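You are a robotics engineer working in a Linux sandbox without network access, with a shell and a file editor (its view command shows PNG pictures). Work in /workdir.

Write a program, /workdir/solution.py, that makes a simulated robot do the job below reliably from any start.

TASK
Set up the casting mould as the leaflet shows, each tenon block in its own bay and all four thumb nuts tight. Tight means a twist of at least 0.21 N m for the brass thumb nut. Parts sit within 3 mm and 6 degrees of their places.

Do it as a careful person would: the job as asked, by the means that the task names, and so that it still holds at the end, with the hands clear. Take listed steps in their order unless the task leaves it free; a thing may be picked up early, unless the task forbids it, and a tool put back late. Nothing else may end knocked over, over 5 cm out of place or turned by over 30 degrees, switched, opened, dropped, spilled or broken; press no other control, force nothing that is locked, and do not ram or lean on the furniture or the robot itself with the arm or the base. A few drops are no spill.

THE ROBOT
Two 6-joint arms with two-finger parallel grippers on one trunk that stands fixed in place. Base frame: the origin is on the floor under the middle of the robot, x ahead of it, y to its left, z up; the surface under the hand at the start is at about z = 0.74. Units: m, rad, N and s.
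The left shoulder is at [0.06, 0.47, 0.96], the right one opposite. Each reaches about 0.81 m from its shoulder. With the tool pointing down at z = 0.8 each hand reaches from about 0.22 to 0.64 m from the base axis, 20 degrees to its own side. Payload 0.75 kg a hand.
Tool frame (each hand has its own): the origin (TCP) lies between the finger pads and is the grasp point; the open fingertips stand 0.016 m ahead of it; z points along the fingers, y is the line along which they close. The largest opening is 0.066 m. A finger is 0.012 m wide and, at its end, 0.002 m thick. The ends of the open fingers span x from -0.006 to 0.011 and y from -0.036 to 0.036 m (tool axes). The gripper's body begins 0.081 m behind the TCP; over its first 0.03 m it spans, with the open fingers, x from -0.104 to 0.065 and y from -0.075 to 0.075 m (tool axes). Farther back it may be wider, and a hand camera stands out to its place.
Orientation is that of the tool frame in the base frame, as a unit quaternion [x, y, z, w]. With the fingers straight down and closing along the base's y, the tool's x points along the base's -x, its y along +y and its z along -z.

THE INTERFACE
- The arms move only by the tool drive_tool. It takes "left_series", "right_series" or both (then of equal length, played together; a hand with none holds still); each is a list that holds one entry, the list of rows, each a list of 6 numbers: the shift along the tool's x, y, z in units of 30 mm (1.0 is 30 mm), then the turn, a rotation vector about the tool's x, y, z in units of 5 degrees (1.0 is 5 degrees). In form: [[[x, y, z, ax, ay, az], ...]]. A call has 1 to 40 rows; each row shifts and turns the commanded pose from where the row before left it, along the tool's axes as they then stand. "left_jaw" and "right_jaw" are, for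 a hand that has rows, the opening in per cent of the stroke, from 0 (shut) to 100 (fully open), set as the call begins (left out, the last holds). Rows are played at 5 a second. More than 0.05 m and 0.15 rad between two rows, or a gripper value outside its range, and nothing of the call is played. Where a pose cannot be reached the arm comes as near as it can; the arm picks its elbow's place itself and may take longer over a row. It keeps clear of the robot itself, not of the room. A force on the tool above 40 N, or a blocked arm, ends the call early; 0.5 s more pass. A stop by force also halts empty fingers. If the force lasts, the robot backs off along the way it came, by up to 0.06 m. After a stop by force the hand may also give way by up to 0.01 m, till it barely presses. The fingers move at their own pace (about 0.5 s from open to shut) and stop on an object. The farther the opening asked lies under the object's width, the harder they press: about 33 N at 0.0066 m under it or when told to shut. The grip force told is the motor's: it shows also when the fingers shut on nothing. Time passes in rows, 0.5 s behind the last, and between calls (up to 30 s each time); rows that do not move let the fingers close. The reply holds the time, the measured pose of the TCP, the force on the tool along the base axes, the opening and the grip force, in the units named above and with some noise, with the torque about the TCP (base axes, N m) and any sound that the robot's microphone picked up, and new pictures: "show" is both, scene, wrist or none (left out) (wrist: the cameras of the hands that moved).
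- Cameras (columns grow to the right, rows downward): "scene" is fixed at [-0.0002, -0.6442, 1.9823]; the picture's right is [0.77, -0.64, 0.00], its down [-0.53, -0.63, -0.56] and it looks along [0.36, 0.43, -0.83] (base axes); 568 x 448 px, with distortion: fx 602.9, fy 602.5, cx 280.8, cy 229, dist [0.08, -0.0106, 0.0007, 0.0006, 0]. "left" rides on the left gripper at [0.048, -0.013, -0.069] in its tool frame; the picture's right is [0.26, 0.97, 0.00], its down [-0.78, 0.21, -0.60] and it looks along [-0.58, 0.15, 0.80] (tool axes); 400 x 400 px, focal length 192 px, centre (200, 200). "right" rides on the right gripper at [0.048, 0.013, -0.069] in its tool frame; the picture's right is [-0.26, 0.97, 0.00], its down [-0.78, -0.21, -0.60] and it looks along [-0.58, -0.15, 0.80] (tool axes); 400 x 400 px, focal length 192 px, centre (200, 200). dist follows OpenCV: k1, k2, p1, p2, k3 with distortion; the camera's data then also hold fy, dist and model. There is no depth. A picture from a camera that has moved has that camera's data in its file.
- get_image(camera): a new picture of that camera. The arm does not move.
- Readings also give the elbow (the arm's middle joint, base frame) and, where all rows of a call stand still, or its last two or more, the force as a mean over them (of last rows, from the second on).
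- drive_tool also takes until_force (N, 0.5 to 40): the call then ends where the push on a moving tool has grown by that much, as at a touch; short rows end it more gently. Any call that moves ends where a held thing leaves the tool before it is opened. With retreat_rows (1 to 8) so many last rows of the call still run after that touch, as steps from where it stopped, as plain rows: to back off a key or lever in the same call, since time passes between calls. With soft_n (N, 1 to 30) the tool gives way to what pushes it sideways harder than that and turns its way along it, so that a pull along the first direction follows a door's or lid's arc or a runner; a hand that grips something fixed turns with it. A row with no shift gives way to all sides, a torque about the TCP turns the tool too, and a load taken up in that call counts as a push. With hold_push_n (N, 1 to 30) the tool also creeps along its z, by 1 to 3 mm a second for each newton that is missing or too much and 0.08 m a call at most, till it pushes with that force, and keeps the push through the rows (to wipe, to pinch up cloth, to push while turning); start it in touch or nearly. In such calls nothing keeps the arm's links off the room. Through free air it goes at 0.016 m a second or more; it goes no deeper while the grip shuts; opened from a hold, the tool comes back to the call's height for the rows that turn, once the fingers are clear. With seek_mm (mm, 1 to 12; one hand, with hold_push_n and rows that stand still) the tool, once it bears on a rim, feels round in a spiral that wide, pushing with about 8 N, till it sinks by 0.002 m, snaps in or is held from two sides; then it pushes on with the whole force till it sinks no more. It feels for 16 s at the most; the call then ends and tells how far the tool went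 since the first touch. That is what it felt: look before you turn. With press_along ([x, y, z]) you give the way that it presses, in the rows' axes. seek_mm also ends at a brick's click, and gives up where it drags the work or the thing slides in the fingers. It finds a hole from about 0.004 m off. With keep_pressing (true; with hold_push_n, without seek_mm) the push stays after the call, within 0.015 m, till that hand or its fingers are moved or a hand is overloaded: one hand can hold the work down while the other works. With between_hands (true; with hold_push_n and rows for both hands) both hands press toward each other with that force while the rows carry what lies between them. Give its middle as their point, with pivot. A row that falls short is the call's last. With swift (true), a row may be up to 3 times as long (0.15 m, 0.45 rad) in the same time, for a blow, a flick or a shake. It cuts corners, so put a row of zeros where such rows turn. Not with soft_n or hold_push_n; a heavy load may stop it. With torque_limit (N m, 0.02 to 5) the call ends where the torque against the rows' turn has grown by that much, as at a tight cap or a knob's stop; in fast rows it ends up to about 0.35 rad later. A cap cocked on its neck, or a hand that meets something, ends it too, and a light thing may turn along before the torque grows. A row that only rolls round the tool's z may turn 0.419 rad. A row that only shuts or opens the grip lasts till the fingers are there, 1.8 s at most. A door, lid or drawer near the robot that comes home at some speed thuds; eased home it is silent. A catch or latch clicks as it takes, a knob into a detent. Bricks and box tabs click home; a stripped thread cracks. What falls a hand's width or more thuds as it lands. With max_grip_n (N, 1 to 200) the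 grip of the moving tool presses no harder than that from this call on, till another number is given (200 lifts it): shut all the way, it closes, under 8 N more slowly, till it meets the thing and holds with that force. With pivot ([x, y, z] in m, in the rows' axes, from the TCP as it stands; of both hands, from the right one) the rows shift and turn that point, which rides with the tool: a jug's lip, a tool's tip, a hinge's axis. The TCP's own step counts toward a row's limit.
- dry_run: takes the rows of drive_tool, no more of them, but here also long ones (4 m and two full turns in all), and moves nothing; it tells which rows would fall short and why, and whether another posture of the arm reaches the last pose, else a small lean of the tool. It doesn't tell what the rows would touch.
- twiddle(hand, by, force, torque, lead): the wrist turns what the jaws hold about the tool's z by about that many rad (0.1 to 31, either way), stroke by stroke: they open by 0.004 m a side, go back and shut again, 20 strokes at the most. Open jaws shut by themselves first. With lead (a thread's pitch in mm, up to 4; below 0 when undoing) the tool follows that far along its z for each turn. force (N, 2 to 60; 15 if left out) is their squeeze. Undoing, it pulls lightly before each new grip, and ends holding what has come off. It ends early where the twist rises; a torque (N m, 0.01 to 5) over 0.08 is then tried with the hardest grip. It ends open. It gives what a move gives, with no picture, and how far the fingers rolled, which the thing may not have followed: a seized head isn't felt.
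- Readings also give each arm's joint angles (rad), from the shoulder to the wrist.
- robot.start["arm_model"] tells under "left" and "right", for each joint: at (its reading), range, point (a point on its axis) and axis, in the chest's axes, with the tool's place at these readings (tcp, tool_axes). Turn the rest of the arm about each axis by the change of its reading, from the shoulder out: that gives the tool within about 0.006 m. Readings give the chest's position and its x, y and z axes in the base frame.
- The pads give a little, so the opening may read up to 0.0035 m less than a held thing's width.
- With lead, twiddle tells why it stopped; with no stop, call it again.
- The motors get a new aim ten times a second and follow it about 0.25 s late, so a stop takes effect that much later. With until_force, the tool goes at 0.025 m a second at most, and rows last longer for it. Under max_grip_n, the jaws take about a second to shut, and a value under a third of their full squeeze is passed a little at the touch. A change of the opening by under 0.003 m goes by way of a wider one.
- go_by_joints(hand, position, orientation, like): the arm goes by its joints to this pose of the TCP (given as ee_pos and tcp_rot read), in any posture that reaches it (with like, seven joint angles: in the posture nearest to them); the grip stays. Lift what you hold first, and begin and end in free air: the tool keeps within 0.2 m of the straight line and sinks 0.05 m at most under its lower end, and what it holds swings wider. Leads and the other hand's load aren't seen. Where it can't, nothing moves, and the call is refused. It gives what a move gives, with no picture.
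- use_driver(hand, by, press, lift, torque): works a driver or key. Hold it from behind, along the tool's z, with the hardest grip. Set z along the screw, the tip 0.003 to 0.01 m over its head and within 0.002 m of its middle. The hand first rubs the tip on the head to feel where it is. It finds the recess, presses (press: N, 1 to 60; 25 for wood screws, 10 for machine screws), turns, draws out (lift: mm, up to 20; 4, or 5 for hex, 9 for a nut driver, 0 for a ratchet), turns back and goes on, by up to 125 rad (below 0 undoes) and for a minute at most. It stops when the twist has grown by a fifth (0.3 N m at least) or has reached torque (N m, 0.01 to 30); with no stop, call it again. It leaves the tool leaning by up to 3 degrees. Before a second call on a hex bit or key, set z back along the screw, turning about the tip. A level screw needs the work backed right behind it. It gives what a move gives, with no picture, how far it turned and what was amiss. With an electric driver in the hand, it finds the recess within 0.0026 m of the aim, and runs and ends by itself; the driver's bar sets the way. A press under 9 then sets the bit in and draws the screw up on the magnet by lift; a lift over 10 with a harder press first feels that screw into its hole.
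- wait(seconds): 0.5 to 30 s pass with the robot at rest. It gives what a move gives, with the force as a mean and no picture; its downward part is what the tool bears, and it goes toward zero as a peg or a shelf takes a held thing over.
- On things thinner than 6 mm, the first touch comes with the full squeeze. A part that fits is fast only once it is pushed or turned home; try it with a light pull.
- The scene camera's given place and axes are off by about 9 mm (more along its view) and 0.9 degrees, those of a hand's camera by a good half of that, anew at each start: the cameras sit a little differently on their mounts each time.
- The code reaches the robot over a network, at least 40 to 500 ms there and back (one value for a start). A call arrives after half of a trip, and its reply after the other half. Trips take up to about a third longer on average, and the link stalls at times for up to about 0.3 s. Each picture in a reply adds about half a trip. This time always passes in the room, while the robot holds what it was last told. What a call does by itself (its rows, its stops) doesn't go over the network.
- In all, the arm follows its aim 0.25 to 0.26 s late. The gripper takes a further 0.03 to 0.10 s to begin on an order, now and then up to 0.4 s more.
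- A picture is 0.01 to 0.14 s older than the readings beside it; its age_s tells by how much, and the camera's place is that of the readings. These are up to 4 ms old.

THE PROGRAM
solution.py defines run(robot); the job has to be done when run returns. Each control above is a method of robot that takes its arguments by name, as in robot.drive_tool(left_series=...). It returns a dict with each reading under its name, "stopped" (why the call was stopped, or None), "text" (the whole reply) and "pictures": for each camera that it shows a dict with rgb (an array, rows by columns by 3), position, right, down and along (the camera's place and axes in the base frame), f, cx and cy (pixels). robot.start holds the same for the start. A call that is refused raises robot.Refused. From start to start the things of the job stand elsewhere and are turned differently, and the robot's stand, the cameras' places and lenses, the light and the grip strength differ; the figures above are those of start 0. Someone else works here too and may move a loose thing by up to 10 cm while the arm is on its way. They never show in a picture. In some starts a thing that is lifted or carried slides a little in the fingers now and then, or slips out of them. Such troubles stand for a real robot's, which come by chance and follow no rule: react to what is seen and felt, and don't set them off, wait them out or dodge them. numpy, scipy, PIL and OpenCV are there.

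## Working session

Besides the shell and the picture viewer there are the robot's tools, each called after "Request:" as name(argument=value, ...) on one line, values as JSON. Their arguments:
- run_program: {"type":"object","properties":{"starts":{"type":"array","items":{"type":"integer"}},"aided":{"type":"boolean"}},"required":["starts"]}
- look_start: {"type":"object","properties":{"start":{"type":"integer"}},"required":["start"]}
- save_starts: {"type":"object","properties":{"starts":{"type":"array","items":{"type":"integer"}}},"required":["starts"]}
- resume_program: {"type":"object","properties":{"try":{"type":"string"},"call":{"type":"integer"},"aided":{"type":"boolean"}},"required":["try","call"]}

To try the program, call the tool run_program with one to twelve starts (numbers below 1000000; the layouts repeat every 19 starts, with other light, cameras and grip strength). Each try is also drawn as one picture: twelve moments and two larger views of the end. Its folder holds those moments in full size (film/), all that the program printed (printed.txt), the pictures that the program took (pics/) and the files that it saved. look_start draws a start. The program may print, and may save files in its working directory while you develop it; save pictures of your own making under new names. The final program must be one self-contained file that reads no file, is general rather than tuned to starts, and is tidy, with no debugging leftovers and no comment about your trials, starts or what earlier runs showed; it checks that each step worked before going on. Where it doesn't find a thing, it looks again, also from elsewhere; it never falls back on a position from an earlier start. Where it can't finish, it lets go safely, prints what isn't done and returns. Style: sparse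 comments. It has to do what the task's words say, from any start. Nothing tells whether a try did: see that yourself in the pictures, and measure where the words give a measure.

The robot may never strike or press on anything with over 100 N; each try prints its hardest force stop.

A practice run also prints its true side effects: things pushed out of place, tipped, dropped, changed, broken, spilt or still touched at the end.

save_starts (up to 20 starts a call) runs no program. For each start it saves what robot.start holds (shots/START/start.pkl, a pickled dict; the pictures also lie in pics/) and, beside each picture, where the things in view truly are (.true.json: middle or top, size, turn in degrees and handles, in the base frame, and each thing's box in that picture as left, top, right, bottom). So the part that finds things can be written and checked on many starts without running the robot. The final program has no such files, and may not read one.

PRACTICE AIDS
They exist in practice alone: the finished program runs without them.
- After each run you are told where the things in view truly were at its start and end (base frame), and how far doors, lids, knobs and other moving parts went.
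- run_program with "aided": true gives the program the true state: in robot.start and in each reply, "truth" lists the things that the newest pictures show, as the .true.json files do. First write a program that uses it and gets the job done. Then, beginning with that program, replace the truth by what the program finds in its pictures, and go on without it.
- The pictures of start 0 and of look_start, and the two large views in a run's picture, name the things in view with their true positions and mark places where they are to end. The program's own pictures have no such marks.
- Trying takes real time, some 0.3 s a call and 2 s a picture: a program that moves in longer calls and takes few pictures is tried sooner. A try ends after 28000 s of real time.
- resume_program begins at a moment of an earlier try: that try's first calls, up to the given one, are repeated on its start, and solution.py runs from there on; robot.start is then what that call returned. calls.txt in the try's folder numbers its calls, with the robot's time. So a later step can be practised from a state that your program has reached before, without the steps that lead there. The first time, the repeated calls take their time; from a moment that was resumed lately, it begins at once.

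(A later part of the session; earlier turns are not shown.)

```bash
cd /workdir && ls && ls src tmp | head -150 && wc -l src/*.py && cat mk.sh
```

```text
ba.py
dev.py
e1.py
e2.py
e3.py
e4.py
e5.py
geo.py
kin.py
kin2.py
lib0.py
mk.sh
mont.py
pics
runs
shots
solution.py
src
src_030
src_036
start0
tmp
src:
a_base.py
b_shapes.py
c_vision.py
d_parts.py
e_world.py
f_arm.py
g_plan.py
h_job.py
i_run.py

tmp:
a.png
awk.py
b.png
ba.pkl
ba2.pkl
base.txt
c1.py
c2.py
c3.py
c4.py
c5.py
c6.py
d1.py
d2.py
d3.py
d4.py
d5.py
d6.py
d7.py
dr.py
dr2.py
dr3.py
e.py
e1.py
e2.py
e3.py
ed.py
fake.py
feas.py
flip.py
flip2.py
flip3.py
fr.py
fr2.py
full.py
g1.py
g2.py
g3.py
g4.py
h0.txt
h1.py
h1.txt
h2.py
h3.py
h4.py
h5.py
h6.py
hard.py
hp.py
hp2.py
idle.py
kin.pkl
lc.py
lg.py
lk.py
lk2.py
lk3.py
n1.py
n1.txt
n2.py
n3.py
o.png
o1
o1.png
o2.png
o3.png
p1.py
p2.py
p3.py
pk.py
pk2.py
pp.py
q1.py
q10.py
q11.py
q12.py
q2.py
q3.py
q4.py
q5.py
q6.py
q7.py
q8.py
q9.py
r.py
res.py
rp.py
s1.py
ser20.pkl
ser21.pkl
ser22.pkl
ser23.pkl
ser24.pkl
ser25.pkl
ser26.pkl
ser27.pkl
ser28.pkl
ser29.pkl
ser30.pkl
ser31.pkl
shv.py
shv2.py
sm.py
sn.py
st.py
startviews.pkl
t1.py
t2.py
t3.py
t4.py
t_ho.py
t_sq.py
tn.sh
tr.sh
trk.py
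tru.py
tw.py
tw2.py
tw3.py
w0.pkl
w10.pkl
w2.pkl
w4.pkl
w5.pkl
w6.pkl
w7.pkl
w8.pkl
w9.pkl
x_sh.py
x_tq.py
z_log.py
zoom.py
    93 src/a_base.py
   155 src/b_shapes.py
   267 src/c_vision.py
   216 src/d_parts.py
   432 src/e_world.py
   318 src/f_arm.py
   478 src/g_plan.py
   694 src/h_job.py
    11 src/i_run.py
  2664 total
#!/bin/bash
cd /workdir; cat src/[a-y]_*.py "$@" > solution.py
```

```bash
cd /workdir && cat src/h_job.py | head -420
```

```text
# ---------------------------------------------------------------- the job

# Targets of the first looks, for the left hand: x, y and distance in mm; swing, tilt and roll in degrees.
SURVEY = [(-180, 300, 300, 0, 0, 0), (0, 400, 300, 0, 10, -30), (200, 320, 300, 0, 20, 0), (20, 200, 270, -30, 10, 20),
          (40, 20, 270, 10, 35, 0), (0, 20, 300, -30, 20, -35), (-30, 30, 260, 30, 10, 40), (-170, 20, 300, 20, 0, 0),
          (-190, 170, 300, 0, 0, 0)]
PECK, PITCH, TIGHT, ASTRIDE = 7 * MM, 1.25 * MM, 0.21, 42
# For entering corner first, along and across a part: how far it dips and how far short it lands (mm).
DIPS = {END_WALL: ((3, 1.7), (2, 1.8)), BAY_WALL: ((3, 1.2), (1.2, 1.8)), **dict.fromkeys(BLOCKS, ((2.5, 2.5), (2.5, 2.5)))}
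# How far a round part is moved along the line of sight, on which it is seen worst, from one attempt to the next (mm).
GROPING = (0, 0, 0, 2.5, -2.5, 5, 1, -5, 3.5, -1, -3.5, 0, 2, -2)


def is_on_plate(part):
    return (np.abs(apply(inv(PLATE.T), part.T[:3, 3]))[:2] < PLATE.shape.high[:2]).all()


def about_pinch(cov, grip):
    """Covariance of a held part's nudge, given that of one about the point where it is pinched."""
    J = np.eye(6)
    J[:3, 3:] = np.cross(np.eye(3), grip[:3, 3] - PINCH).T
    return J @ cov @ J.T


def squared_up(kind, grip):
    """Where a part lies in the hand once the closing fingers have centred and aligned it."""
    across = grip[1, :3]
    normal = unit(across * [1, 1, 0]) if kind.is_round else np.sign(across) * (np.abs(across) == np.abs(across).max())
    axis = np.cross(grip[:3, :3] @ normal, [0, 1, 0])
    grip = pose(PINCH, rot(unit(axis) * np.arcsin(min(norm(axis), 1)))) @ pose(-PINCH) @ grip
    grip[1, 3] = 0
    return grip @ pose(R=rot_z(np.arctan2(-grip[1, 0], grip[1, 1]) * kind.is_round))


def corner_first(kind, mouth, way, turn):
    """Poses that dip a corner of a part into its seat, slide it against the seat's corner and set the part level."""
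    signs = np.array([(1, 1), (-1, -1), (1, -1), (-1, 1)][turn % 4])
    (dip, short), axes = np.array(DIPS[kind]) * MM * signs, kind.upright(mouth)[:3, :2]
    pushes = (1.0 if kind is BAY_WALL else 2.2, 2.2)
    corner = mouth[:3, 3] + axes @ (signs * kind.half[:2]) - kind.half[2] * UP
    tilt, short, push = np.cross(UP, axes @ (dip / (2 * kind.half[:2]))), axes @ short, axes @ (signs * pushes) * MM
    steps = [(-3, 0, 1), (-1, 0, 1), (1, 0, 1), (3, 0, 1), (4.5, 0.3, 1), (5.5, 0.65, 1), (6.5, 1, 1), (8, 1, 1), (9, 0.9, 0.7),
             (9, 0.7, 0.3), (9, 0.55, 0), (9, 0.5, 0)]
    return [pose(corner + share * (short + push) - short + min(depth, 1 + 3 * tilted) * MM * (way + UP) - depth * MM * UP,
                 rot(tilted * tilt)) @ pose(-corner) @ mouth for depth, share, tilted in steps]


def stirring(mouth, way, turn):
    """Poses that set a part on its studs and stir it about while bearing down."""
    angles = 2.4 * turn + np.arange(14) * 0.9
    radii = np.sin(np.linspace(0.5, np.pi, 14)) * min(1.2 + 0.3 * turn, 3) * MM
    steps = [depth * MM * way for depth in (-3, -1, 1, 3, 5)]
    steps += [PECK * way + radius * rot_z(angle)[0] for angle, radius in zip(angles, radii)]
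    return [shifted(mouth, step) for step in steps + [PECK * way - depth * MM * UP for depth in (1.5, 3)]]


class Job:
    def __init__(self, robot):
        self.robot, self.world, self.steps = robot, World(), leaflet_steps()
        self.seats = [seat for step in self.steps for seat in step]
        self.arms, self.mishap = [Arm(robot, name) for name in ('left', 'right')], np.zeros(3)
        self.sway, self.searches = collections.defaultdict(float), collections.Counter()

    # ------------------------------------------------ moving and looking

    def other(self, arm):
        return self.arms[arm is self.arms[0]]

    def loads(self, *arms):
        return [Body(arm.held.shape, arm.tool() @ arm.grip) for arm in arms if arm.held]

    def travel(self, arm, end, jaw=None):
        """Go to a posture. The other arm makes way if it is near the route, or near what lies below its end."""
        other, low = self.other(arm), arm.solve(shifted(arm.tool(end), -0.07 * UP))
        if min(room_at(arm, q, 66, other.bodies()) for q in (end, low)) > 0.025 and self.move(arm, end, jaw):
            return
        parked = self.move(other, PARKED) or self.move(arm, PARKED) and self.move(other, PARKED)
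        if not (parked and (self.move(arm, end, jaw) or self.move(arm, PARKED) and self.move(arm, end, jaw))):
            raise Trouble(f'no clear way for the {arm.name} arm')

    def move(self, arm, end, jaw=None):
        """Go to a posture if there is a clear way. Gives whether there was."""
        if arm.unanchored > 120:
            with contextlib.suppress(self.robot.Refused):
                arm.anchor(arm.q - lag(arm.q, -1))
        if np.allclose(arm.wanted, end):
            return True
        other = self.other(arm)
        stations = route(arm, arm.q, end, max(arm.opening, jaw or 0), self.world.scene() + other.bodies() + self.loads(other))
        if stations is None:
            return False
        stations = [arm.wanted] + stations
        arm.drift, arm.trim, arm.landings = np.eye(4), np.zeros(6), 0
        arm.follow([q for a, b in zip(stations, stations[1:]) for q in ramp(a, b)] + [end], jaw)
        return True

    def look(self, *arms, play=2.5):
        """Take pictures with the hands' cameras, and learn from them where the hands and the first one's load are.

        Where the plate may have slid farther than usual, the parts that hide it help to find it."""
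        views, plates, scene = [], [], self.world.scene()
        clamped = play > 2.5 and all(seat.part for seat in self.steps[3])
        fitted = [seat.part for seat in self.seats if clamped and seat.part and seat.kind not in BLOCKS + [WASHER]]
        for arm in arms:
            view, other = arm.picture(), self.other(arm)
            arm.add_fix(view, arm.place_view(view, scene + other.bodies() + self.loads(other), play, fitted)[0])
            views, plates = views + [view], plates + [PLATE.T.copy()]
        for arm, view, plate in zip(arms, views, plates):
            view.T = PLATE.T @ inv(plate) @ view.T
            arm.drift = view.T @ inv(arm.camera(view.q)[0])
        for seat in self.seats:
            if seat.part:
                seat.part.T = seat.T
        for arm, view in zip(arms, views):
            view.hand = [Body(view.hand[0].shape, arm.tool())] + self.other(arm).bodies()
            view.sort_colours(scene + self.loads(*self.arms))
        if arms[0].held:
            self.check_hold(arms[0], views)
        for view in views:
            view.hand += self.loads(*self.arms)
        return views

    def check_hold(self, arm, views):
        """Find how the held part lies in the fingers: about as before, turned between the pads, or slid."""
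        part, tool, found = arm.held, arm.tool(), []
        turn = np.kron(np.eye(2), tool[:3, :3])
        if arm.opening < arm.width - 5:
            raise Trouble(f'the {part.kind.name} has slipped out of the fingers')
        for shift, angle in ((0.9, 1.0), (1.0, 7), (4.5, 7)):
            part.T = tool @ arm.hold
            cov = about_pinch(spread((shift, 0.4, shift), (0.5, angle, 0.5)), arm.hold)
            fit = locate_body(part, views, self.world.scene() + [part], turn @ cov @ turn.T)[1]
            found.append((fit, part.kind.nearest(part.T, tool @ arm.hold)))
        best = np.argmax(self.world.judge(part, views, *zip(*found)) - np.array([0, 0.06, 0.09]) / len(views) ** 2)
        part.fit, part.T = found[best]
        arm.grip = inv(tool) @ part.T
        if best:
            arm.hold = arm.grip

    def watch(self, arm, sights, postures, across):
        """Post the other arm where it sees some points while this one works in some postures. Gives who can look."""
        other = self.other(arm)
        scene = self.world.scene() + [body for q in postures for body in arm.bodies(q)]
        line = other.camera(other.q)[0][:3, 3] - np.mean(sights, 0)
        near = norm(line) < 0.33 and abs(unit(line) @ across) < 0.45
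        if near and room_at(other, other.q, 66, scene) > 0.02 and in_sight(other, other.q, sights, scene) == 1:
            return arm, other
        swing = (12 if other.name == 'left' else -12) * DEG
        q = viewpoint(other, sights, (0.24, 0.28, 0.33, 0.39), scene, swing, 10 * DEG, np.array([0, -50, 50]) * DEG, across)
        if q is not None and (self.move(other, q, 66) or self.move(other, PARKED) and self.move(other, q, 66)):
            return arm, other
        self.move(other, PARKED)
        return (arm,)

    def overview(self):
        """The scene camera's picture, with what the dark arms hide now filled in from the first one."""
        first, picture = self.robot.start['pictures']['scene']['rgb'], self.robot.get_image(camera='scene')['pictures']['scene']
        lighter = cv2.blur(first.sum(2) / (picture['rgb'].sum(2) + 1.0), (3, 3)) > 1.1
        return {**picture, 'rgb': np.where(lighter[..., None], first, picture['rgb'])}

    def survey(self):
        for arm in self.arms:
            arm.anchor(PARKED)
            arm.wanted = PARKED
        tries = [(*find_tray(picture), picture) for picture in (self.overview(), self.robot.start['pictures']['scene'])]
        frame, _, picture = tries[0] if tries[0][1] > 0.8 * tries[1][1] else tries[1]
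        above, ROOM.T = Sight(picture), inv(frame)
        above.T = inv(frame) @ above.T
        locate_camera(above, FURNITURE, spread(10, 0.9))
        above.sort_colours(FURNITURE)
        self.world.find_leaflet([above])
        views = []
        for arm in self.arms:
            arm.origin = inv(frame) @ arm.shoulder
        for arm, side in zip(self.arms, (1, -1)):
            taken = []
            for x, y, distance, swing, tilt, roll in SURVEY:
                q = viewpoint(arm, np.array([(x, side * y, 0)]) * MM, [distance * MM], FURNITURE,
                              side * swing * DEG, tilt * DEG, [side * roll * DEG])
                if q is not None:
                    self.travel(arm, q, 66)
                    taken.append(arm.picture())
            if arm.calibrate(taken) < 4:
                raise Trouble(f'the {arm.name} camera does not find the tray')
            self.move(arm, PARKED)
            views += taken
        ROOM.T = shifted(ROOM.T, np.mean([arm.errors[6:9] for arm in self.arms], 0))
        for view in views:
            view.sort_colours(FURNITURE)
        self.world.find_leaflet(views + [above])
        self.world.check_racks(views + [above])
        for view in views:
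            self.world.absorb(view)
        self.world.review(views)
        return views

    # ------------------------------------------------ taking and putting down

    def vacancy(self, part, *first):
        return next(seat for seat in [*first, *self.seats] if seat.kind is part.kind and not seat.part)

    def choose(self, seat):
        """The loose part that is easiest to bring to a seat, and the plan for it. Strays on the plate come first."""
        strays = [part for part in self.world.parts if part.seat is None and is_on_plate(part)]
        for part in sorted(strays, key=lambda part: part.kind is seat.kind):
            plan = plan_for(self.arms, part, self.vacancy(part, seat), self.world.scene(part))
            if plan:
                return plan, part
        if not self.world.loose(seat.kind) and self.searches[seat.kind] < 2:
            self.search(seat.kind)
            self.searches[seat.kind] += not self.world.loose(seat.kind)
        parts = sorted(self.world.loose(seat.kind), key=lambda part: norm(part.T[:3, 3] - seat.T[:3, 3]))
        for quick in (True, False):
            plans = [(plan_for(self.arms, part, seat, self.world.scene(part), quick), part) for part in parts]
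            plans = [(plan, part) for plan, part in plans if plan and (plan.cost < 4 or not quick)]
            if plans:
                return min(plans, key=lambda entry: entry[0].cost)
        raise Trouble(f'no {seat.kind.name} is found within reach')

    def approach(self, seat):
        """Hover over a part for a seat, once a close look agrees with the plan. Gives both."""
        for _ in range(5):
            plan, part = self.choose(seat)
            expected = part.T
            self.travel(plan.arm, plan.arm.solve(shifted(plan.tool, HOVER * UP)), 66)
            view, = self.look(plan.arm)
            there = self.world.confirm(part, view)
            self.world.absorb(view, part)
            self.world.prune()
            if there and part in self.world.parts:
                part.T = part.kind.nearest(part.T, expected)
                plan.tool, change = part.T @ inv(expected) @ plan.tool, gap(expected, part.T)
                fits = hand_room(plan.tool, plan.opening, self.world.scene(), MM) > (-2 * MM if plan.cost > 10 else 0.2 * MM)
                if fits and norm(change[:3]) < 0.015 and norm(change[3:]) < 0.2 and np.isfinite(strain(plan.arm.solve(plan.tool))):
                    return plan, part
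                part.T = part.kind.upright(part.T)
        raise Trouble(f'the {seat.kind.name} is not where it seemed to be')

    def poise(self, plan, part):
        """Bring the fingertips to just above a part. Gives the height of its top and the tool's pose."""
        top = part.T[2, 3] + part.kind.depth(-part.T[:3, :3])
        over = shifted(plan.tool, (top + 5 * MM - apply(plan.tool, TIPS)[:, 2].min()) * UP)
        plan.arm.set_jaw(plan.opening, 1)
        plan.arm.land(over, TIPS, 1.2 * MM, 4)
        return top, over

    def shove(self, plan, part):
        """Slide a part along. The fingertip begins slowly and bearing down, so as to drop into a narrow gap."""
        arm, way = plan.arm, unit(plan.shove)
        self.poise(plan, part)
        for along, lower, step in ((-1, 0, 4), (-1, 5, 2.5), (6, 5, 1), (10, 2, 2)):
            arm.glide(shifted(plan.tool, (along * way - lower * UP) * MM), step * MM)
        part.T, part.views, part.misses = shifted(part.T, plan.shove), [], 0
        arm.glide(shifted(plan.tool, plan.shove + 3 * MM * way - 2 * MM * UP), 4 * MM)
        arm.glide(shifted(plan.tool, plan.shove + HOVER * UP), 7 * MM)

    def take(self, plan, part):
        arm, kind = plan.arm, part.kind
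        part.misses += 1
        top, over = self.poise(plan, part)

        def height():
            return apply(arm.tool(), PINCH)[2] - apply(plan.tool, PINCH)[2]

        spare = np.clip(top - apply(plan.tool, PINCH)[2] - 2.5 * MM, 2.5 * MM, 7 * MM)
        for tries, highest in enumerate((2.5 * MM, spare, spare)):
            arm.glide(plan.tool, 4 * MM)
            if height() > 0.7 * MM:
                arm.press(min(height(), 4 * MM))
            if plan.cost > 10:
                arm.press(np.clip(2 * height(), 0, 6 * MM))
                break
            if arm.miss(shifted(plan.tool, height() * UP), TIPS) < (2.1 + 0.7 * tries) * MM and -2.5 * MM < height() < highest:
                break
            if height() > spare + 2.5 * MM or tries == 2:
                raise Trouble(f'the fingers did not get down round the {kind.name}')
            arm.landings = 1
            arm.correct(plan.tool)
            arm.glide(over, 6 * MM)
            arm.descend(over)
        tool = arm.tool()
        arm.set_jaw(0, 3)
        if not plan.width - 4.5 < arm.opening < plan.opening - 4:
            arm.set_jaw(plan.opening)
            raise Trouble(f'the fingers did not close on the {kind.name}')
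        self.world.parts.remove(part)
        arm.held, arm.width, part.misses = part, plan.width, 0
        arm.hold = arm.grip = squared_up(kind, inv(tool) @ part.T)
        arm.glide(shifted(arm.tool(arm.wanted), (HOVER + 0.015 * is_on_plate(part)) * UP), 9 * MM)
        self.look(arm)

    def hand_over(self, giver, seat):
        """Pass a part that lay flat to the other hand, which takes it by its faces. Gives whether that can fit it."""
        taker, part, width = self.other(giver), giver.held, 2 * seat.kind.half[1] / MM
        where, grasp, direct = meeting(giver, taker, seat, self.world.scene())
        self.travel(giver, giver.solve(where @ inv(giver.grip)))
        standoff = taker.solve(where @ grasp @ pose(-0.06 * UP))
        if not (self.move(taker, standoff, width + 22) or self.move(taker, PARKED) and self.move(taker, standoff, width + 22)):
            raise Trouble(f'no clear way for the {taker.name} arm')
        self.look(giver, taker)
        tool = giver.tool() @ giver.grip @ grasp
        taker.land(tool @ pose(-0.025 * UP), TIPS, 2 * MM, 3, way=tool[:3, 2])
        taker.glide(tool, 5 * MM)
        grip = inv(taker.tool()) @ giver.tool() @ giver.grip
        taker.set_jaw(0, 3)
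        if not width - 4.5 < taker.opening < width + 4:
            taker.set_jaw(width + 22)
            taker.glide(tool @ pose(-0.06 * UP), 8 * MM)
            raise Trouble(f'the other hand did not close on the {part.kind.name}')
        giver.held, taker.held, taker.width = None, part, width
        taker.hold = taker.grip = squared_up(part.kind, grip)
        giver.set_jaw(66, 3)
        giver.glide(giver.tool(giver.wanted) @ pose(-0.07 * UP), 8 * MM)
        self.look(taker, giver)
        return direct

    def let_go(self, arm, opening, rise=HOVER):
        """Open the fingers and lift them clear. Gives the part, which is in the world again."""
        part = arm.held
        part.T, part.views, part.racked = arm.tool() @ arm.grip, [], False
        arm.relax()
        arm.set_jaw(opening)
        arm.held = None
        self.world.parts.append(part)
        arm.glide(shifted(arm.tool(arm.wanted), rise * UP), 7 * MM)
        return part

    def put_down(self, arm, stop):
        """Set the held part on a free spot, as near as may be to the pose `stop`."""
        kind = arm.held.kind
        site = staging_site([arm], kind, self.world.scene(), 0.6 * MM, inv(arm.grip)[None])
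        if stop is not None:
            site.cost[0, :, 0] += [norm(gap(stop, kind.nearest(T, stop)) * np.repeat([60, 8], 3)) for T in site.poses]
        k = site.best(0, 0, arm.width) if len(site.poses) else None
        if k is None:
            raise Trouble(f'no place to put the {kind.name} down')
        self.travel(arm, arm.solve(shifted(site.tool(k, 0), 0.025 * UP)))
        self.look(arm)
        tool = site.poses[k] @ inv(arm.grip)
        arm.land(shifted(tool, 6 * MM * UP), TIPS, 2 * MM, 2)
        arm.press(0.009)
        part = self.let_go(arm, site.allows(k, 0))
        part.T = kind.upright(lying_flat(kind, part.T, Ground(self.world.scene(part), part.T[:3, 3])))

    # ------------------------------------------------ fitting

    def sunk(self, arm, seat):
        """How far the corners of the held part's underside are past the mouth of its seat."""
        kind = seat.kind
        corners = apply(kind.upright(arm.tool() @ arm.grip), kind.half * CORNERS[::2] * [*[0.4 if kind.is_round else 1] * 2, 1])
        return seat.T[2, 3] - kind.half[2] + seat.entry - corners[:, 2]

    def follow_slots(self, seat, views):
        """The end walls have play in their grooves: aim a bay wall at its slots as they stand."""
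        ends = []
        for end in self.steps[1]:
            end.part.T = end.T.copy()
            locate_body(end.part, views, self.world.scene(), spread((0.5, 0.6, 0.1), (1.0, 0.1, 0.3)))
            slot = min(SLOTS, key=lambda x: abs(apply(end.T, [x * MM, 0, 0])[0] - seat.T[0, 3]))
            ends.append(apply(end.part.T, np.array([slot, 1.6, 23]) * MM))
        along = ends[1] - ends[0]
        seat.place = inv(PLATE.T) @ pose((*np.mean(ends, 0)[:2], seat.T[2, 3]), rot_z(np.arctan2(along[1], along[0])))

    def release_pose(self, arm, seat):
        """Where the held part is to be let go, the pose in which it meets its seat's mouth, and the jaw's opening."""
        now = arm.tool() @ arm.grip
        for margin in (0.4 * MM, -1.2 * MM):
            site = seat_site([arm], seat, self.world.scene(), margin, inv(arm.grip)[None])
            if norm(now[:2, 3] - seat.T[:2, 3]) < 0.02:
                site.cost[0, :, 0] += [3 * norm(gap(now, T)[3:]) for T in site.poses]
            k = site.best(0, 0, arm.width)
            if k is not None:
                goal = site.poses[k]
                rise = seat.T[2, 3] + seat.entry - goal[2, 3]
                return goal, shifted(goal, rise * seat.kind.upright(goal)[:3, 2]), site.allows(k, 0)
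        raise Trouble(f'the {seat.kind.name} cannot be put in as it is held')

    def peck(self, arm, seat, mouth, attempt):
        """Bring the held part to its seat's mouth and work it in under a light push."""
        kind, to_tool = seat.kind, inv(arm.grip)
        way = arm.give(mouth @ to_tool, mouth[:3, 3] - kind.half[2] * UP)
        for turn in range(attempt, attempt + 4):
            moves = corner_first(kind, mouth, way, turn) if kind in DIPS else stirring(mouth, way, turn)
            q = arm.solve(moves[0] @ to_tool)
            easy = strain(q) < strain(arm.solve(mouth @ to_tool)) + 0.5
            if easy and clearance(hand_at(moves[0] @ to_tool, arm.width), self.world.scene(), MM) > 0:
                break
        else:
            moves = stirring(mouth, way, attempt)
        arm.land(moves[0] @ to_tool, apply(arm.grip, kind.half * [(-1, 0, -1), (1, 0, -1)]), 1.3 * MM, 3, way=way)
        sway = self.sway[arm] * PLATE.T[:3, 1] * (kind is BAY_WALL)
        with contextlib.suppress(Halted):
            arm.follow([arm.solve(shifted(T, -min(k / 6, 1) * sway) @ to_tool) for k, T in enumerate(moves)][1:])

    def hang_in(self, arm, seat, goal, mouth, eyes):
        """Whether a bay wall hangs in both its slots. Shoved along them, it leans on one and may have left the other."""
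        for push in (5 * MM, 0):
            sunk, astray = self.sunk(arm, seat), gap(mouth, arm.tool() @ arm.grip)[:3] @ PLATE.T[:3, 1]
            if push and sunk.max() > 3 * MM:
                self.sway[arm] = np.clip(self.sway[arm] + 0.5 * np.clip(astray, -4 * MM, 4 * MM), -4 * MM, 4 * MM)
            if sunk.min() < 3 * MM or max(abs(astray), np.ptp(sunk)) > 3.5 * MM:
                break
            if sunk.min() > min(6.5 * MM, mouth[2, 3] - goal[2, 3] - 1.5 * MM):
                return True
            if push:
                arm.press(push)
                self.look(*eyes)
        return False

    def slide_in(self, arm, seat, goal, mouth, eyes):
        """Take a part that has entered on down in steps, while all of it follows. Gives whether it did."""
        kind, way, depth = seat.kind, unit(gap(mouth, goal)[:3]), norm(gap(mouth, goal)[:3])
        least = 1.5 * MM if kind.is_round else 0.52 * min(PECK, depth)
        for sent in {BAR: [0.021, depth], WASHER: [0.014, depth], NUT: [depth + 4 * MM]}.get(kind, []) + [None]:
            sunk, astray = self.sunk(arm, seat), gap(mouth, arm.tool() @ arm.grip)[:3] * [1, 1, 0]
            if (sunk.min() + sunk.mean()) / 2 < least or norm(astray) > 8 * MM:
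                return False
            if sent is None or sunk.min() > depth - 1.5 * MM:
                return True
```

```bash
cd /workdir && cat src/h_job.py | sed -n 420,700p; cat src/i_run.py
```

```text
                return True
            arm.trim = arm.trim + 0.5 * (arm.solve(shifted(arm.tool(), -astray.clip(-5 * MM, 5 * MM))) - arm.q)
            arm.glide(shifted(mouth, sent * way) @ inv(arm.grip), 4 * MM)
            self.look(*eyes)
            least = 0.52 * min(sent, depth)

    def hover(self, arm, seat):
        """Hold a part over its seat, with the other arm watching if that helps. Gives who can look."""
        goal, mouth, _ = self.release_pose(arm, seat)
        kind, tools = seat.kind, np.array([shifted(mouth, 0.022 * UP), shifted(mouth, 0.05 * UP), goal]) @ inv(arm.grip)
        self.travel(arm, arm.solve(tools[0]))
        sights = apply(kind.upright(mouth), kind.half * [(-0.9, 0, 0.3), (0.9, 0, 0.3), (0, 0, -1)])
        across = unit(arm.camera(arm.q)[0][:3, 3] - mouth[:3, 3]) if kind.is_round else mouth[:3, 0]
        return (arm,) if kind in BLOCKS else self.watch(arm, sights, arm.solve(tools), across)

    def insert(self, arm, seat):
        eyes = None
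        for attempt in range(len(GROPING)):
            goal, mouth, opening = self.release_pose(arm, seat)
            if seat.kind.is_round:
                outward = unit((mouth[:3, 3] - arm.camera(arm.q)[0][:3, 3]) * [1, 1, 0])
                goal, mouth = (shifted(T, GROPING[attempt] * MM * outward) for T in (goal, mouth))
            off = gap(arm.tool() @ arm.grip, mouth)
            if eyes is None or norm(off[:2]) > 0.012 or norm(off[3:]) > 0.3:
                eyes = self.hover(arm, seat)
            else:
                self.peck(arm, seat, mouth, attempt)
            before, views = inv(PLATE.T), self.look(*eyes)
            goal, mouth = PLATE.T @ before @ np.array([goal, mouth])
            if (self.hang_in if seat.kind is BAY_WALL else self.slide_in)(arm, seat, goal, mouth, eyes):
                part = self.let_go(arm, opening, HOVER + (mouth[2, 3] - goal[2, 3]) / 2)
                views = self.look(*eyes)
                self.check_seat(seat, part, views)
                for end in self.steps[1] * (seat.kind is BAY_WALL):
                    self.check_seat(end, end.part, views)
                return
            if self.sunk(arm, seat).max() > -5 * MM:
                arm.glide(shifted(arm.tool(), (self.sunk(arm, seat).max() + 9 * MM) * UP), 4 * MM)
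                views = self.look(*eyes)
            if seat.kind is BAY_WALL:
                self.follow_slots(seat, views)
        raise Trouble(f'the {seat.kind.name} does not go in')

    def check_seat(self, seat, part, views):
        if self.world.is_seated(part, seat, views):
            part.T, part.seat, seat.part = seat.T.copy(), seat, part
        else:
            part.views, self.mishap = views, seat.T[:3, 3]
            seat.clear()
            if self.world.coverage_in(part, views) < 0.45:
                self.world.parts.remove(part)

    def fill(self, seat):
        """Bring a part nearer to a seat, or into it. An end wall can only go in once the bay walls are out."""
        for bay in self.steps[2] * (seat.kind is END_WALL):
            bay.clear()
        plan, part = self.approach(seat)
        if plan.shove is not None:
            self.shove(plan, part)
            return
        self.take(plan, part)
        arm, direct = plan.arm, plan.direct
        if part.kind in (END_WALL, BAY_WALL, BAR) and abs(arm.grip[1, 2]) > 0.7:
            arm, direct = self.other(arm), self.hand_over(arm, self.vacancy(part, seat))
        if direct and part.kind is seat.kind:
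            self.insert(arm, seat)
        else:
            self.put_down(arm, plan.stop)

    # ------------------------------------------------ turning the nuts

    def gauge(self, arm, seat):
        """Look how far a nut has come down its stud. Gives the gap that is left above its washer."""
        part, views, found = seat.part, self.look(arm, play=4), []
        for lower in (0, 1.5 * MM):
            part.T = shifted(seat.T, -lower * UP)
            found.append((locate_body(part, views, self.world.scene(), spread((0.3, 0.3, 1.5), 0.2))[1], part.T))
        fit, part.T = max(found, key=lambda entry: entry[0])
        if fit < 0.25 and self.world.coverage_in(part, views) < 0.5:
            raise Trouble('the nut does not show on its stud')
        if fit > 0.2:
            seat.place[2, 3] = part.T[2, 3]
        return seat.place[2, 3] - NUT_DOWN * MM

    def straddle(self, stroke, attitudes):
        """Bring the open fingers down on both sides of a nut, and rehearse the sweep."""
        arm, other = stroke.arm, self.other(stroke.arm)
        self.travel(arm, arm.solve(shifted(stroke.tools(attitudes)[0], 0.035 * UP)), ASTRIDE)
        if min(room_at(arm, q, ASTRIDE, other.bodies()) for q in arm.solve(stroke.tools(attitudes))) < 0.025:
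            self.travel(other, PARKED)
        self.gauge(arm, stroke.seat)
        arm.land(stroke.tools(attitudes)[0], TIPS, 1.2 * MM, 4)
        stroke.idle = np.mean([self.sweep(stroke, attitudes, ASTRIDE) for _ in range(2)])

    def sweep(self, stroke, attitudes, jaw, **options):
        """Set the fingers to `jaw` mm, turn, open them and swing back. Gives the twist at the end of the turn."""
        arm, tools = stroke.arm, stroke.tools(attitudes)
        bearing = np.array([shifted(T, -min(k / 2, 1) * (stroke.veer + 1.5 * MM * UP)) for k, T in enumerate(tools)])
        arm.follow([arm.wanted] * 2 + list(arm.solve(bearing)), jaw, **options)
        twist = arm.twist()
        if jaw == ASTRIDE:
            off = apply(arm.tool(), PINCH) - apply(tools[-1], PINCH) + 1.5 * MM * UP
            stroke.veer = (stroke.veer + 0.7 * off).clip(-6 * MM, 6 * MM)
        arm.follow([arm.wanted] + list(arm.solve(tools[::-1])), ASTRIDE)
        arm.landings = 2
        arm.correct(tools[0])
        return twist

    def turn(self, stroke, attitudes, count, jaw, **options):
        """Turn a nut through the first `count` attitudes, once the fingers stand well about it. Gives its twist."""
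        arm = stroke.arm
        if arm.miss(stroke.tools(attitudes)[0], TIPS) > 3 * MM:
            self.sweep(stroke, attitudes, ASTRIDE)
        if arm.miss(stroke.tools(attitudes)[0], TIPS) > 4.5 * MM or np.abs(arm.trim).max() > 0.035:
            arm.glide(shifted(arm.tool(arm.wanted), 0.03 * UP), 7 * MM)
            self.straddle(stroke, attitudes)
        return self.sweep(stroke, attitudes[:count], jaw, **options) - stroke.idle

    def run_down(self, seat):
        """Spin a nut down till it nearly bears; any farther would lever up the other end of its bar."""
        stroke = Stroke(self.arms, seat, self.world.scene(seat.part))
        arm, stalls = stroke.arm, 0
        self.straddle(stroke, stroke.long)
        left = self.gauge(arm, seat) - 0.8 * MM
        while left > 0.2 * MM:
            steps = int(np.ceil(min(left, PITCH) / PITCH * 2 * np.pi / stroke.STEP))
            for done in range(0, steps, len(stroke.long) - 1):
                self.turn(stroke, stroke.long, steps - done + 1, 26)
            before, left = left, self.gauge(arm, seat) - 0.8 * MM
            stalls = stalls + 1 if before - left < 0.3 * min(before, PITCH) else 0
            if stalls > 1 and left < 2.5 * MM:
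                break
            if stalls > 2:
                seat.clear()
                raise Trouble('the nut does not run down its stud')
        seat.stage = 1
        arm.glide(shifted(arm.tool(arm.wanted), HOVER * UP), 7 * MM)

    def tighten(self, seat):
        """Turn a nut in short sweeps with the full grip, till its twist is ample or it goes no farther.

        A stalled nut takes the loose plate along. If a near nut comes tight all at once, its bar was still
        free to tip, and the far nut is tried again."""
        stroke = Stroke(self.arms, seat, self.world.scene(seat.part))
        arm, twists, signs = stroke.arm, [], 0
        self.straddle(stroke, stroke.short)
        gaps = [self.gauge(arm, seat)]
        while signs < 2 and (len(gaps) < 15 or np.mean(gaps[-9:-6]) - np.mean(gaps[-3:]) > 0.25 * MM):
            if len(gaps) > 36:
                raise Trouble('the nut does not get tight')
            place = seat.T[:2, 3]
            try:
                twists.append(self.turn(stroke, stroke.short, None, 0, torque_limit=TIGHT + 0.06))
            except Resisted:
                arm.set_jaw(ASTRIDE, 3)
                twists.append(TIGHT + 0.06)
                break
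            gaps.append(self.gauge(arm, seat))
            signs += int(twists[-1] > TIGHT + 0.08) + int(norm(seat.T[:2, 3] - place) > 2.5 * MM)
        seat.stage, seat.twist = 2, max(twists)
        far = self.steps[-1][self.steps[-1].index(seat) % 2]
        if far is not seat and np.mean(([0] + twists[:np.argmax(np.array(twists) >= min(seat.twist, TIGHT))])[-3:]) < 0.12:
            far.stage = min(far.stage, 1)
        arm.glide(shifted(arm.tool(arm.wanted), HOVER * UP), 7 * MM)

    # ------------------------------------------------ putting things right

    def look_at(self, spot, swing=0.0, play=2.5):
        """Take in the things round a point with a hand that can see it. Gives the view, or None."""
        for arm in sorted(self.arms, key=lambda arm: norm(arm.base[:3, 3] - spot) + np.sign(arm.base[1, 3]) * swing / 4):
            q = viewpoint(arm, spot[None], (0.22, 0.27, 0.33), self.world.scene(), swing, 15 * DEG, np.array([0, -40, 40]) * DEG)
            if q is not None:
                self.travel(arm, q, 66)
                view, = self.look(arm, play=play)
                self.world.absorb(view)
                self.world.prune()
                return view
        return None

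    def search(self, kind, reach=9.0):
        """Look about within `reach` of where something went amiss, until no part of a kind is missing."""
        spots = [np.array([x, y, 0]) * MM for x in (-190, 0, 190) for y in (-480, -320, -160, 0, 160, 320)]
        spots = sorted([self.mishap] + spots, key=lambda spot: norm(spot - self.mishap))
        for swing, spot in itertools.product(np.array([0, 40, -40]) * DEG, spots):
            if kind not in self.world.missing():
                return
            if norm((spot - self.mishap)[:2]) > reach:
                continue
            known = list(self.world.parts)
            view = self.look_at(np.r_[spot[:2], level_under(np.r_[spot[:2], 0.2], self.world.scene(LEAFLET)).clip(0)], swing)
            for part in [part for part in self.world.parts if part not in known]:
                views = [view, self.look_at(part.T[:3, 3], swing - np.sign(swing + 0.1) * 45 * DEG) or view]
                if part in self.world.parts:
                    self.world.review(views, [part])

    def inspect(self):
        """Check, from two sides, where the plate lies and the parts on it that nothing holds in yet."""
        blocks, ends, bays, bars, _, nuts = self.steps
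        seats = [seat for step, cover in ((blocks, bays), (ends + bays, bars)) if not any(seat.part for seat in cover) for seat in step]
        seats = [seat for seat in seats + nuts if seat.part and not seat.stage]
        views = [self.look_at(0.05 * UP, swing * DEG, play) for swing, play in ((-25, 8), (25, 2.5))]
        for seat in seats * any(views):
            self.check_seat(seat, seat.part, list(filter(None, views)))

    def back_off(self, arm):
        """Lift a hand clear of what is near it. If its load holds it back, that is let go."""
        if arm.held and arm.opening < arm.width - 5:
            arm.held = None
        if not arm.held and (arm.opening < 5 or arm.reply[f'{arm.name}_grip_force'] > 5):
            arm.set_jaw(arm.opening + 12)
        for _ in range(4):
            if room_at(arm, arm.q, arm.opening, self.world.scene()) > 0.015:
                break
            try:
                arm.glide(shifted(arm.tool(), 0.022 * UP), 6 * MM)
            except Trouble:
                if arm.held and arm.opening > arm.width - 5:
                    self.let_go(arm, arm.width + 8)
                raise

    def recover(self):
        for arm in self.arms:
            self.back_off(arm)
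        for arm in self.arms:
            if arm.held:
                self.look(arm)
                self.put_down(arm, None)
        self.inspect()
        for kind in self.world.missing():
            self.search(kind, 0.15)

    def to_do(self):
        """What is left to do, in order, as pairs of an action and a seat."""
        tasks, nuts = [], self.steps[-1]
        for seat in self.seats:
            tasks += [(self.fill, seat)] * (not seat.part) + [(self.run_down, seat)] * (seat in nuts and not seat.stage)
        return tasks + [(self.tighten, seat) for seat in nuts if seat.stage < 2]

    def attempt(self, action, *seat):
        """Gives whether an action went through."""
        try:
            action(*seat)
            return True
        except (Trouble, self.robot.Refused) as trouble:
            print(*seat, trouble, sep=': ')
            return False

    def assemble(self, patience=12):
        """Do the steps in their order, taking stock after each mishap, till one has been tried too often."""
        tries = collections.Counter()
        while self.to_do():
            task = self.to_do()[0]
            tries[task] += 1
            if tries[task] > patience:
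                return
            if not self.attempt(*task):
                self.mishap = min((arm.tool()[:3, 3] for arm in self.arms), key=lambda place: place[2])
                if not any(self.attempt(self.recover) for _ in range(6)):
                    return

    def withdraw(self):
        """Leave both hands empty and clear of the work."""
        for arm in self.arms * 2:
            with contextlib.suppress(Trouble, self.robot.Refused):
                self.back_off(arm)
                if arm.held:
                    self.put_down(arm, None)
                self.move(arm, PARKED)

    def report(self):
        for seat in self.seats:
            if not seat.part:
                print(f'Not done: the {seat} is not in place.')
            elif seat.kind is NUT:
                print(f'The {seat} is tight; {seat.twist:.2f} N m were read.' if seat.stage > 1 else f'Not done: the {seat} is loose.')


def run(robot):
    job = Job(robot)
    try:
        job.survey()
        job.assemble()
    except (Trouble, robot.Refused) as trouble:
        print(f'Stopped: {trouble}')
    job.withdraw()
    job.report()
```

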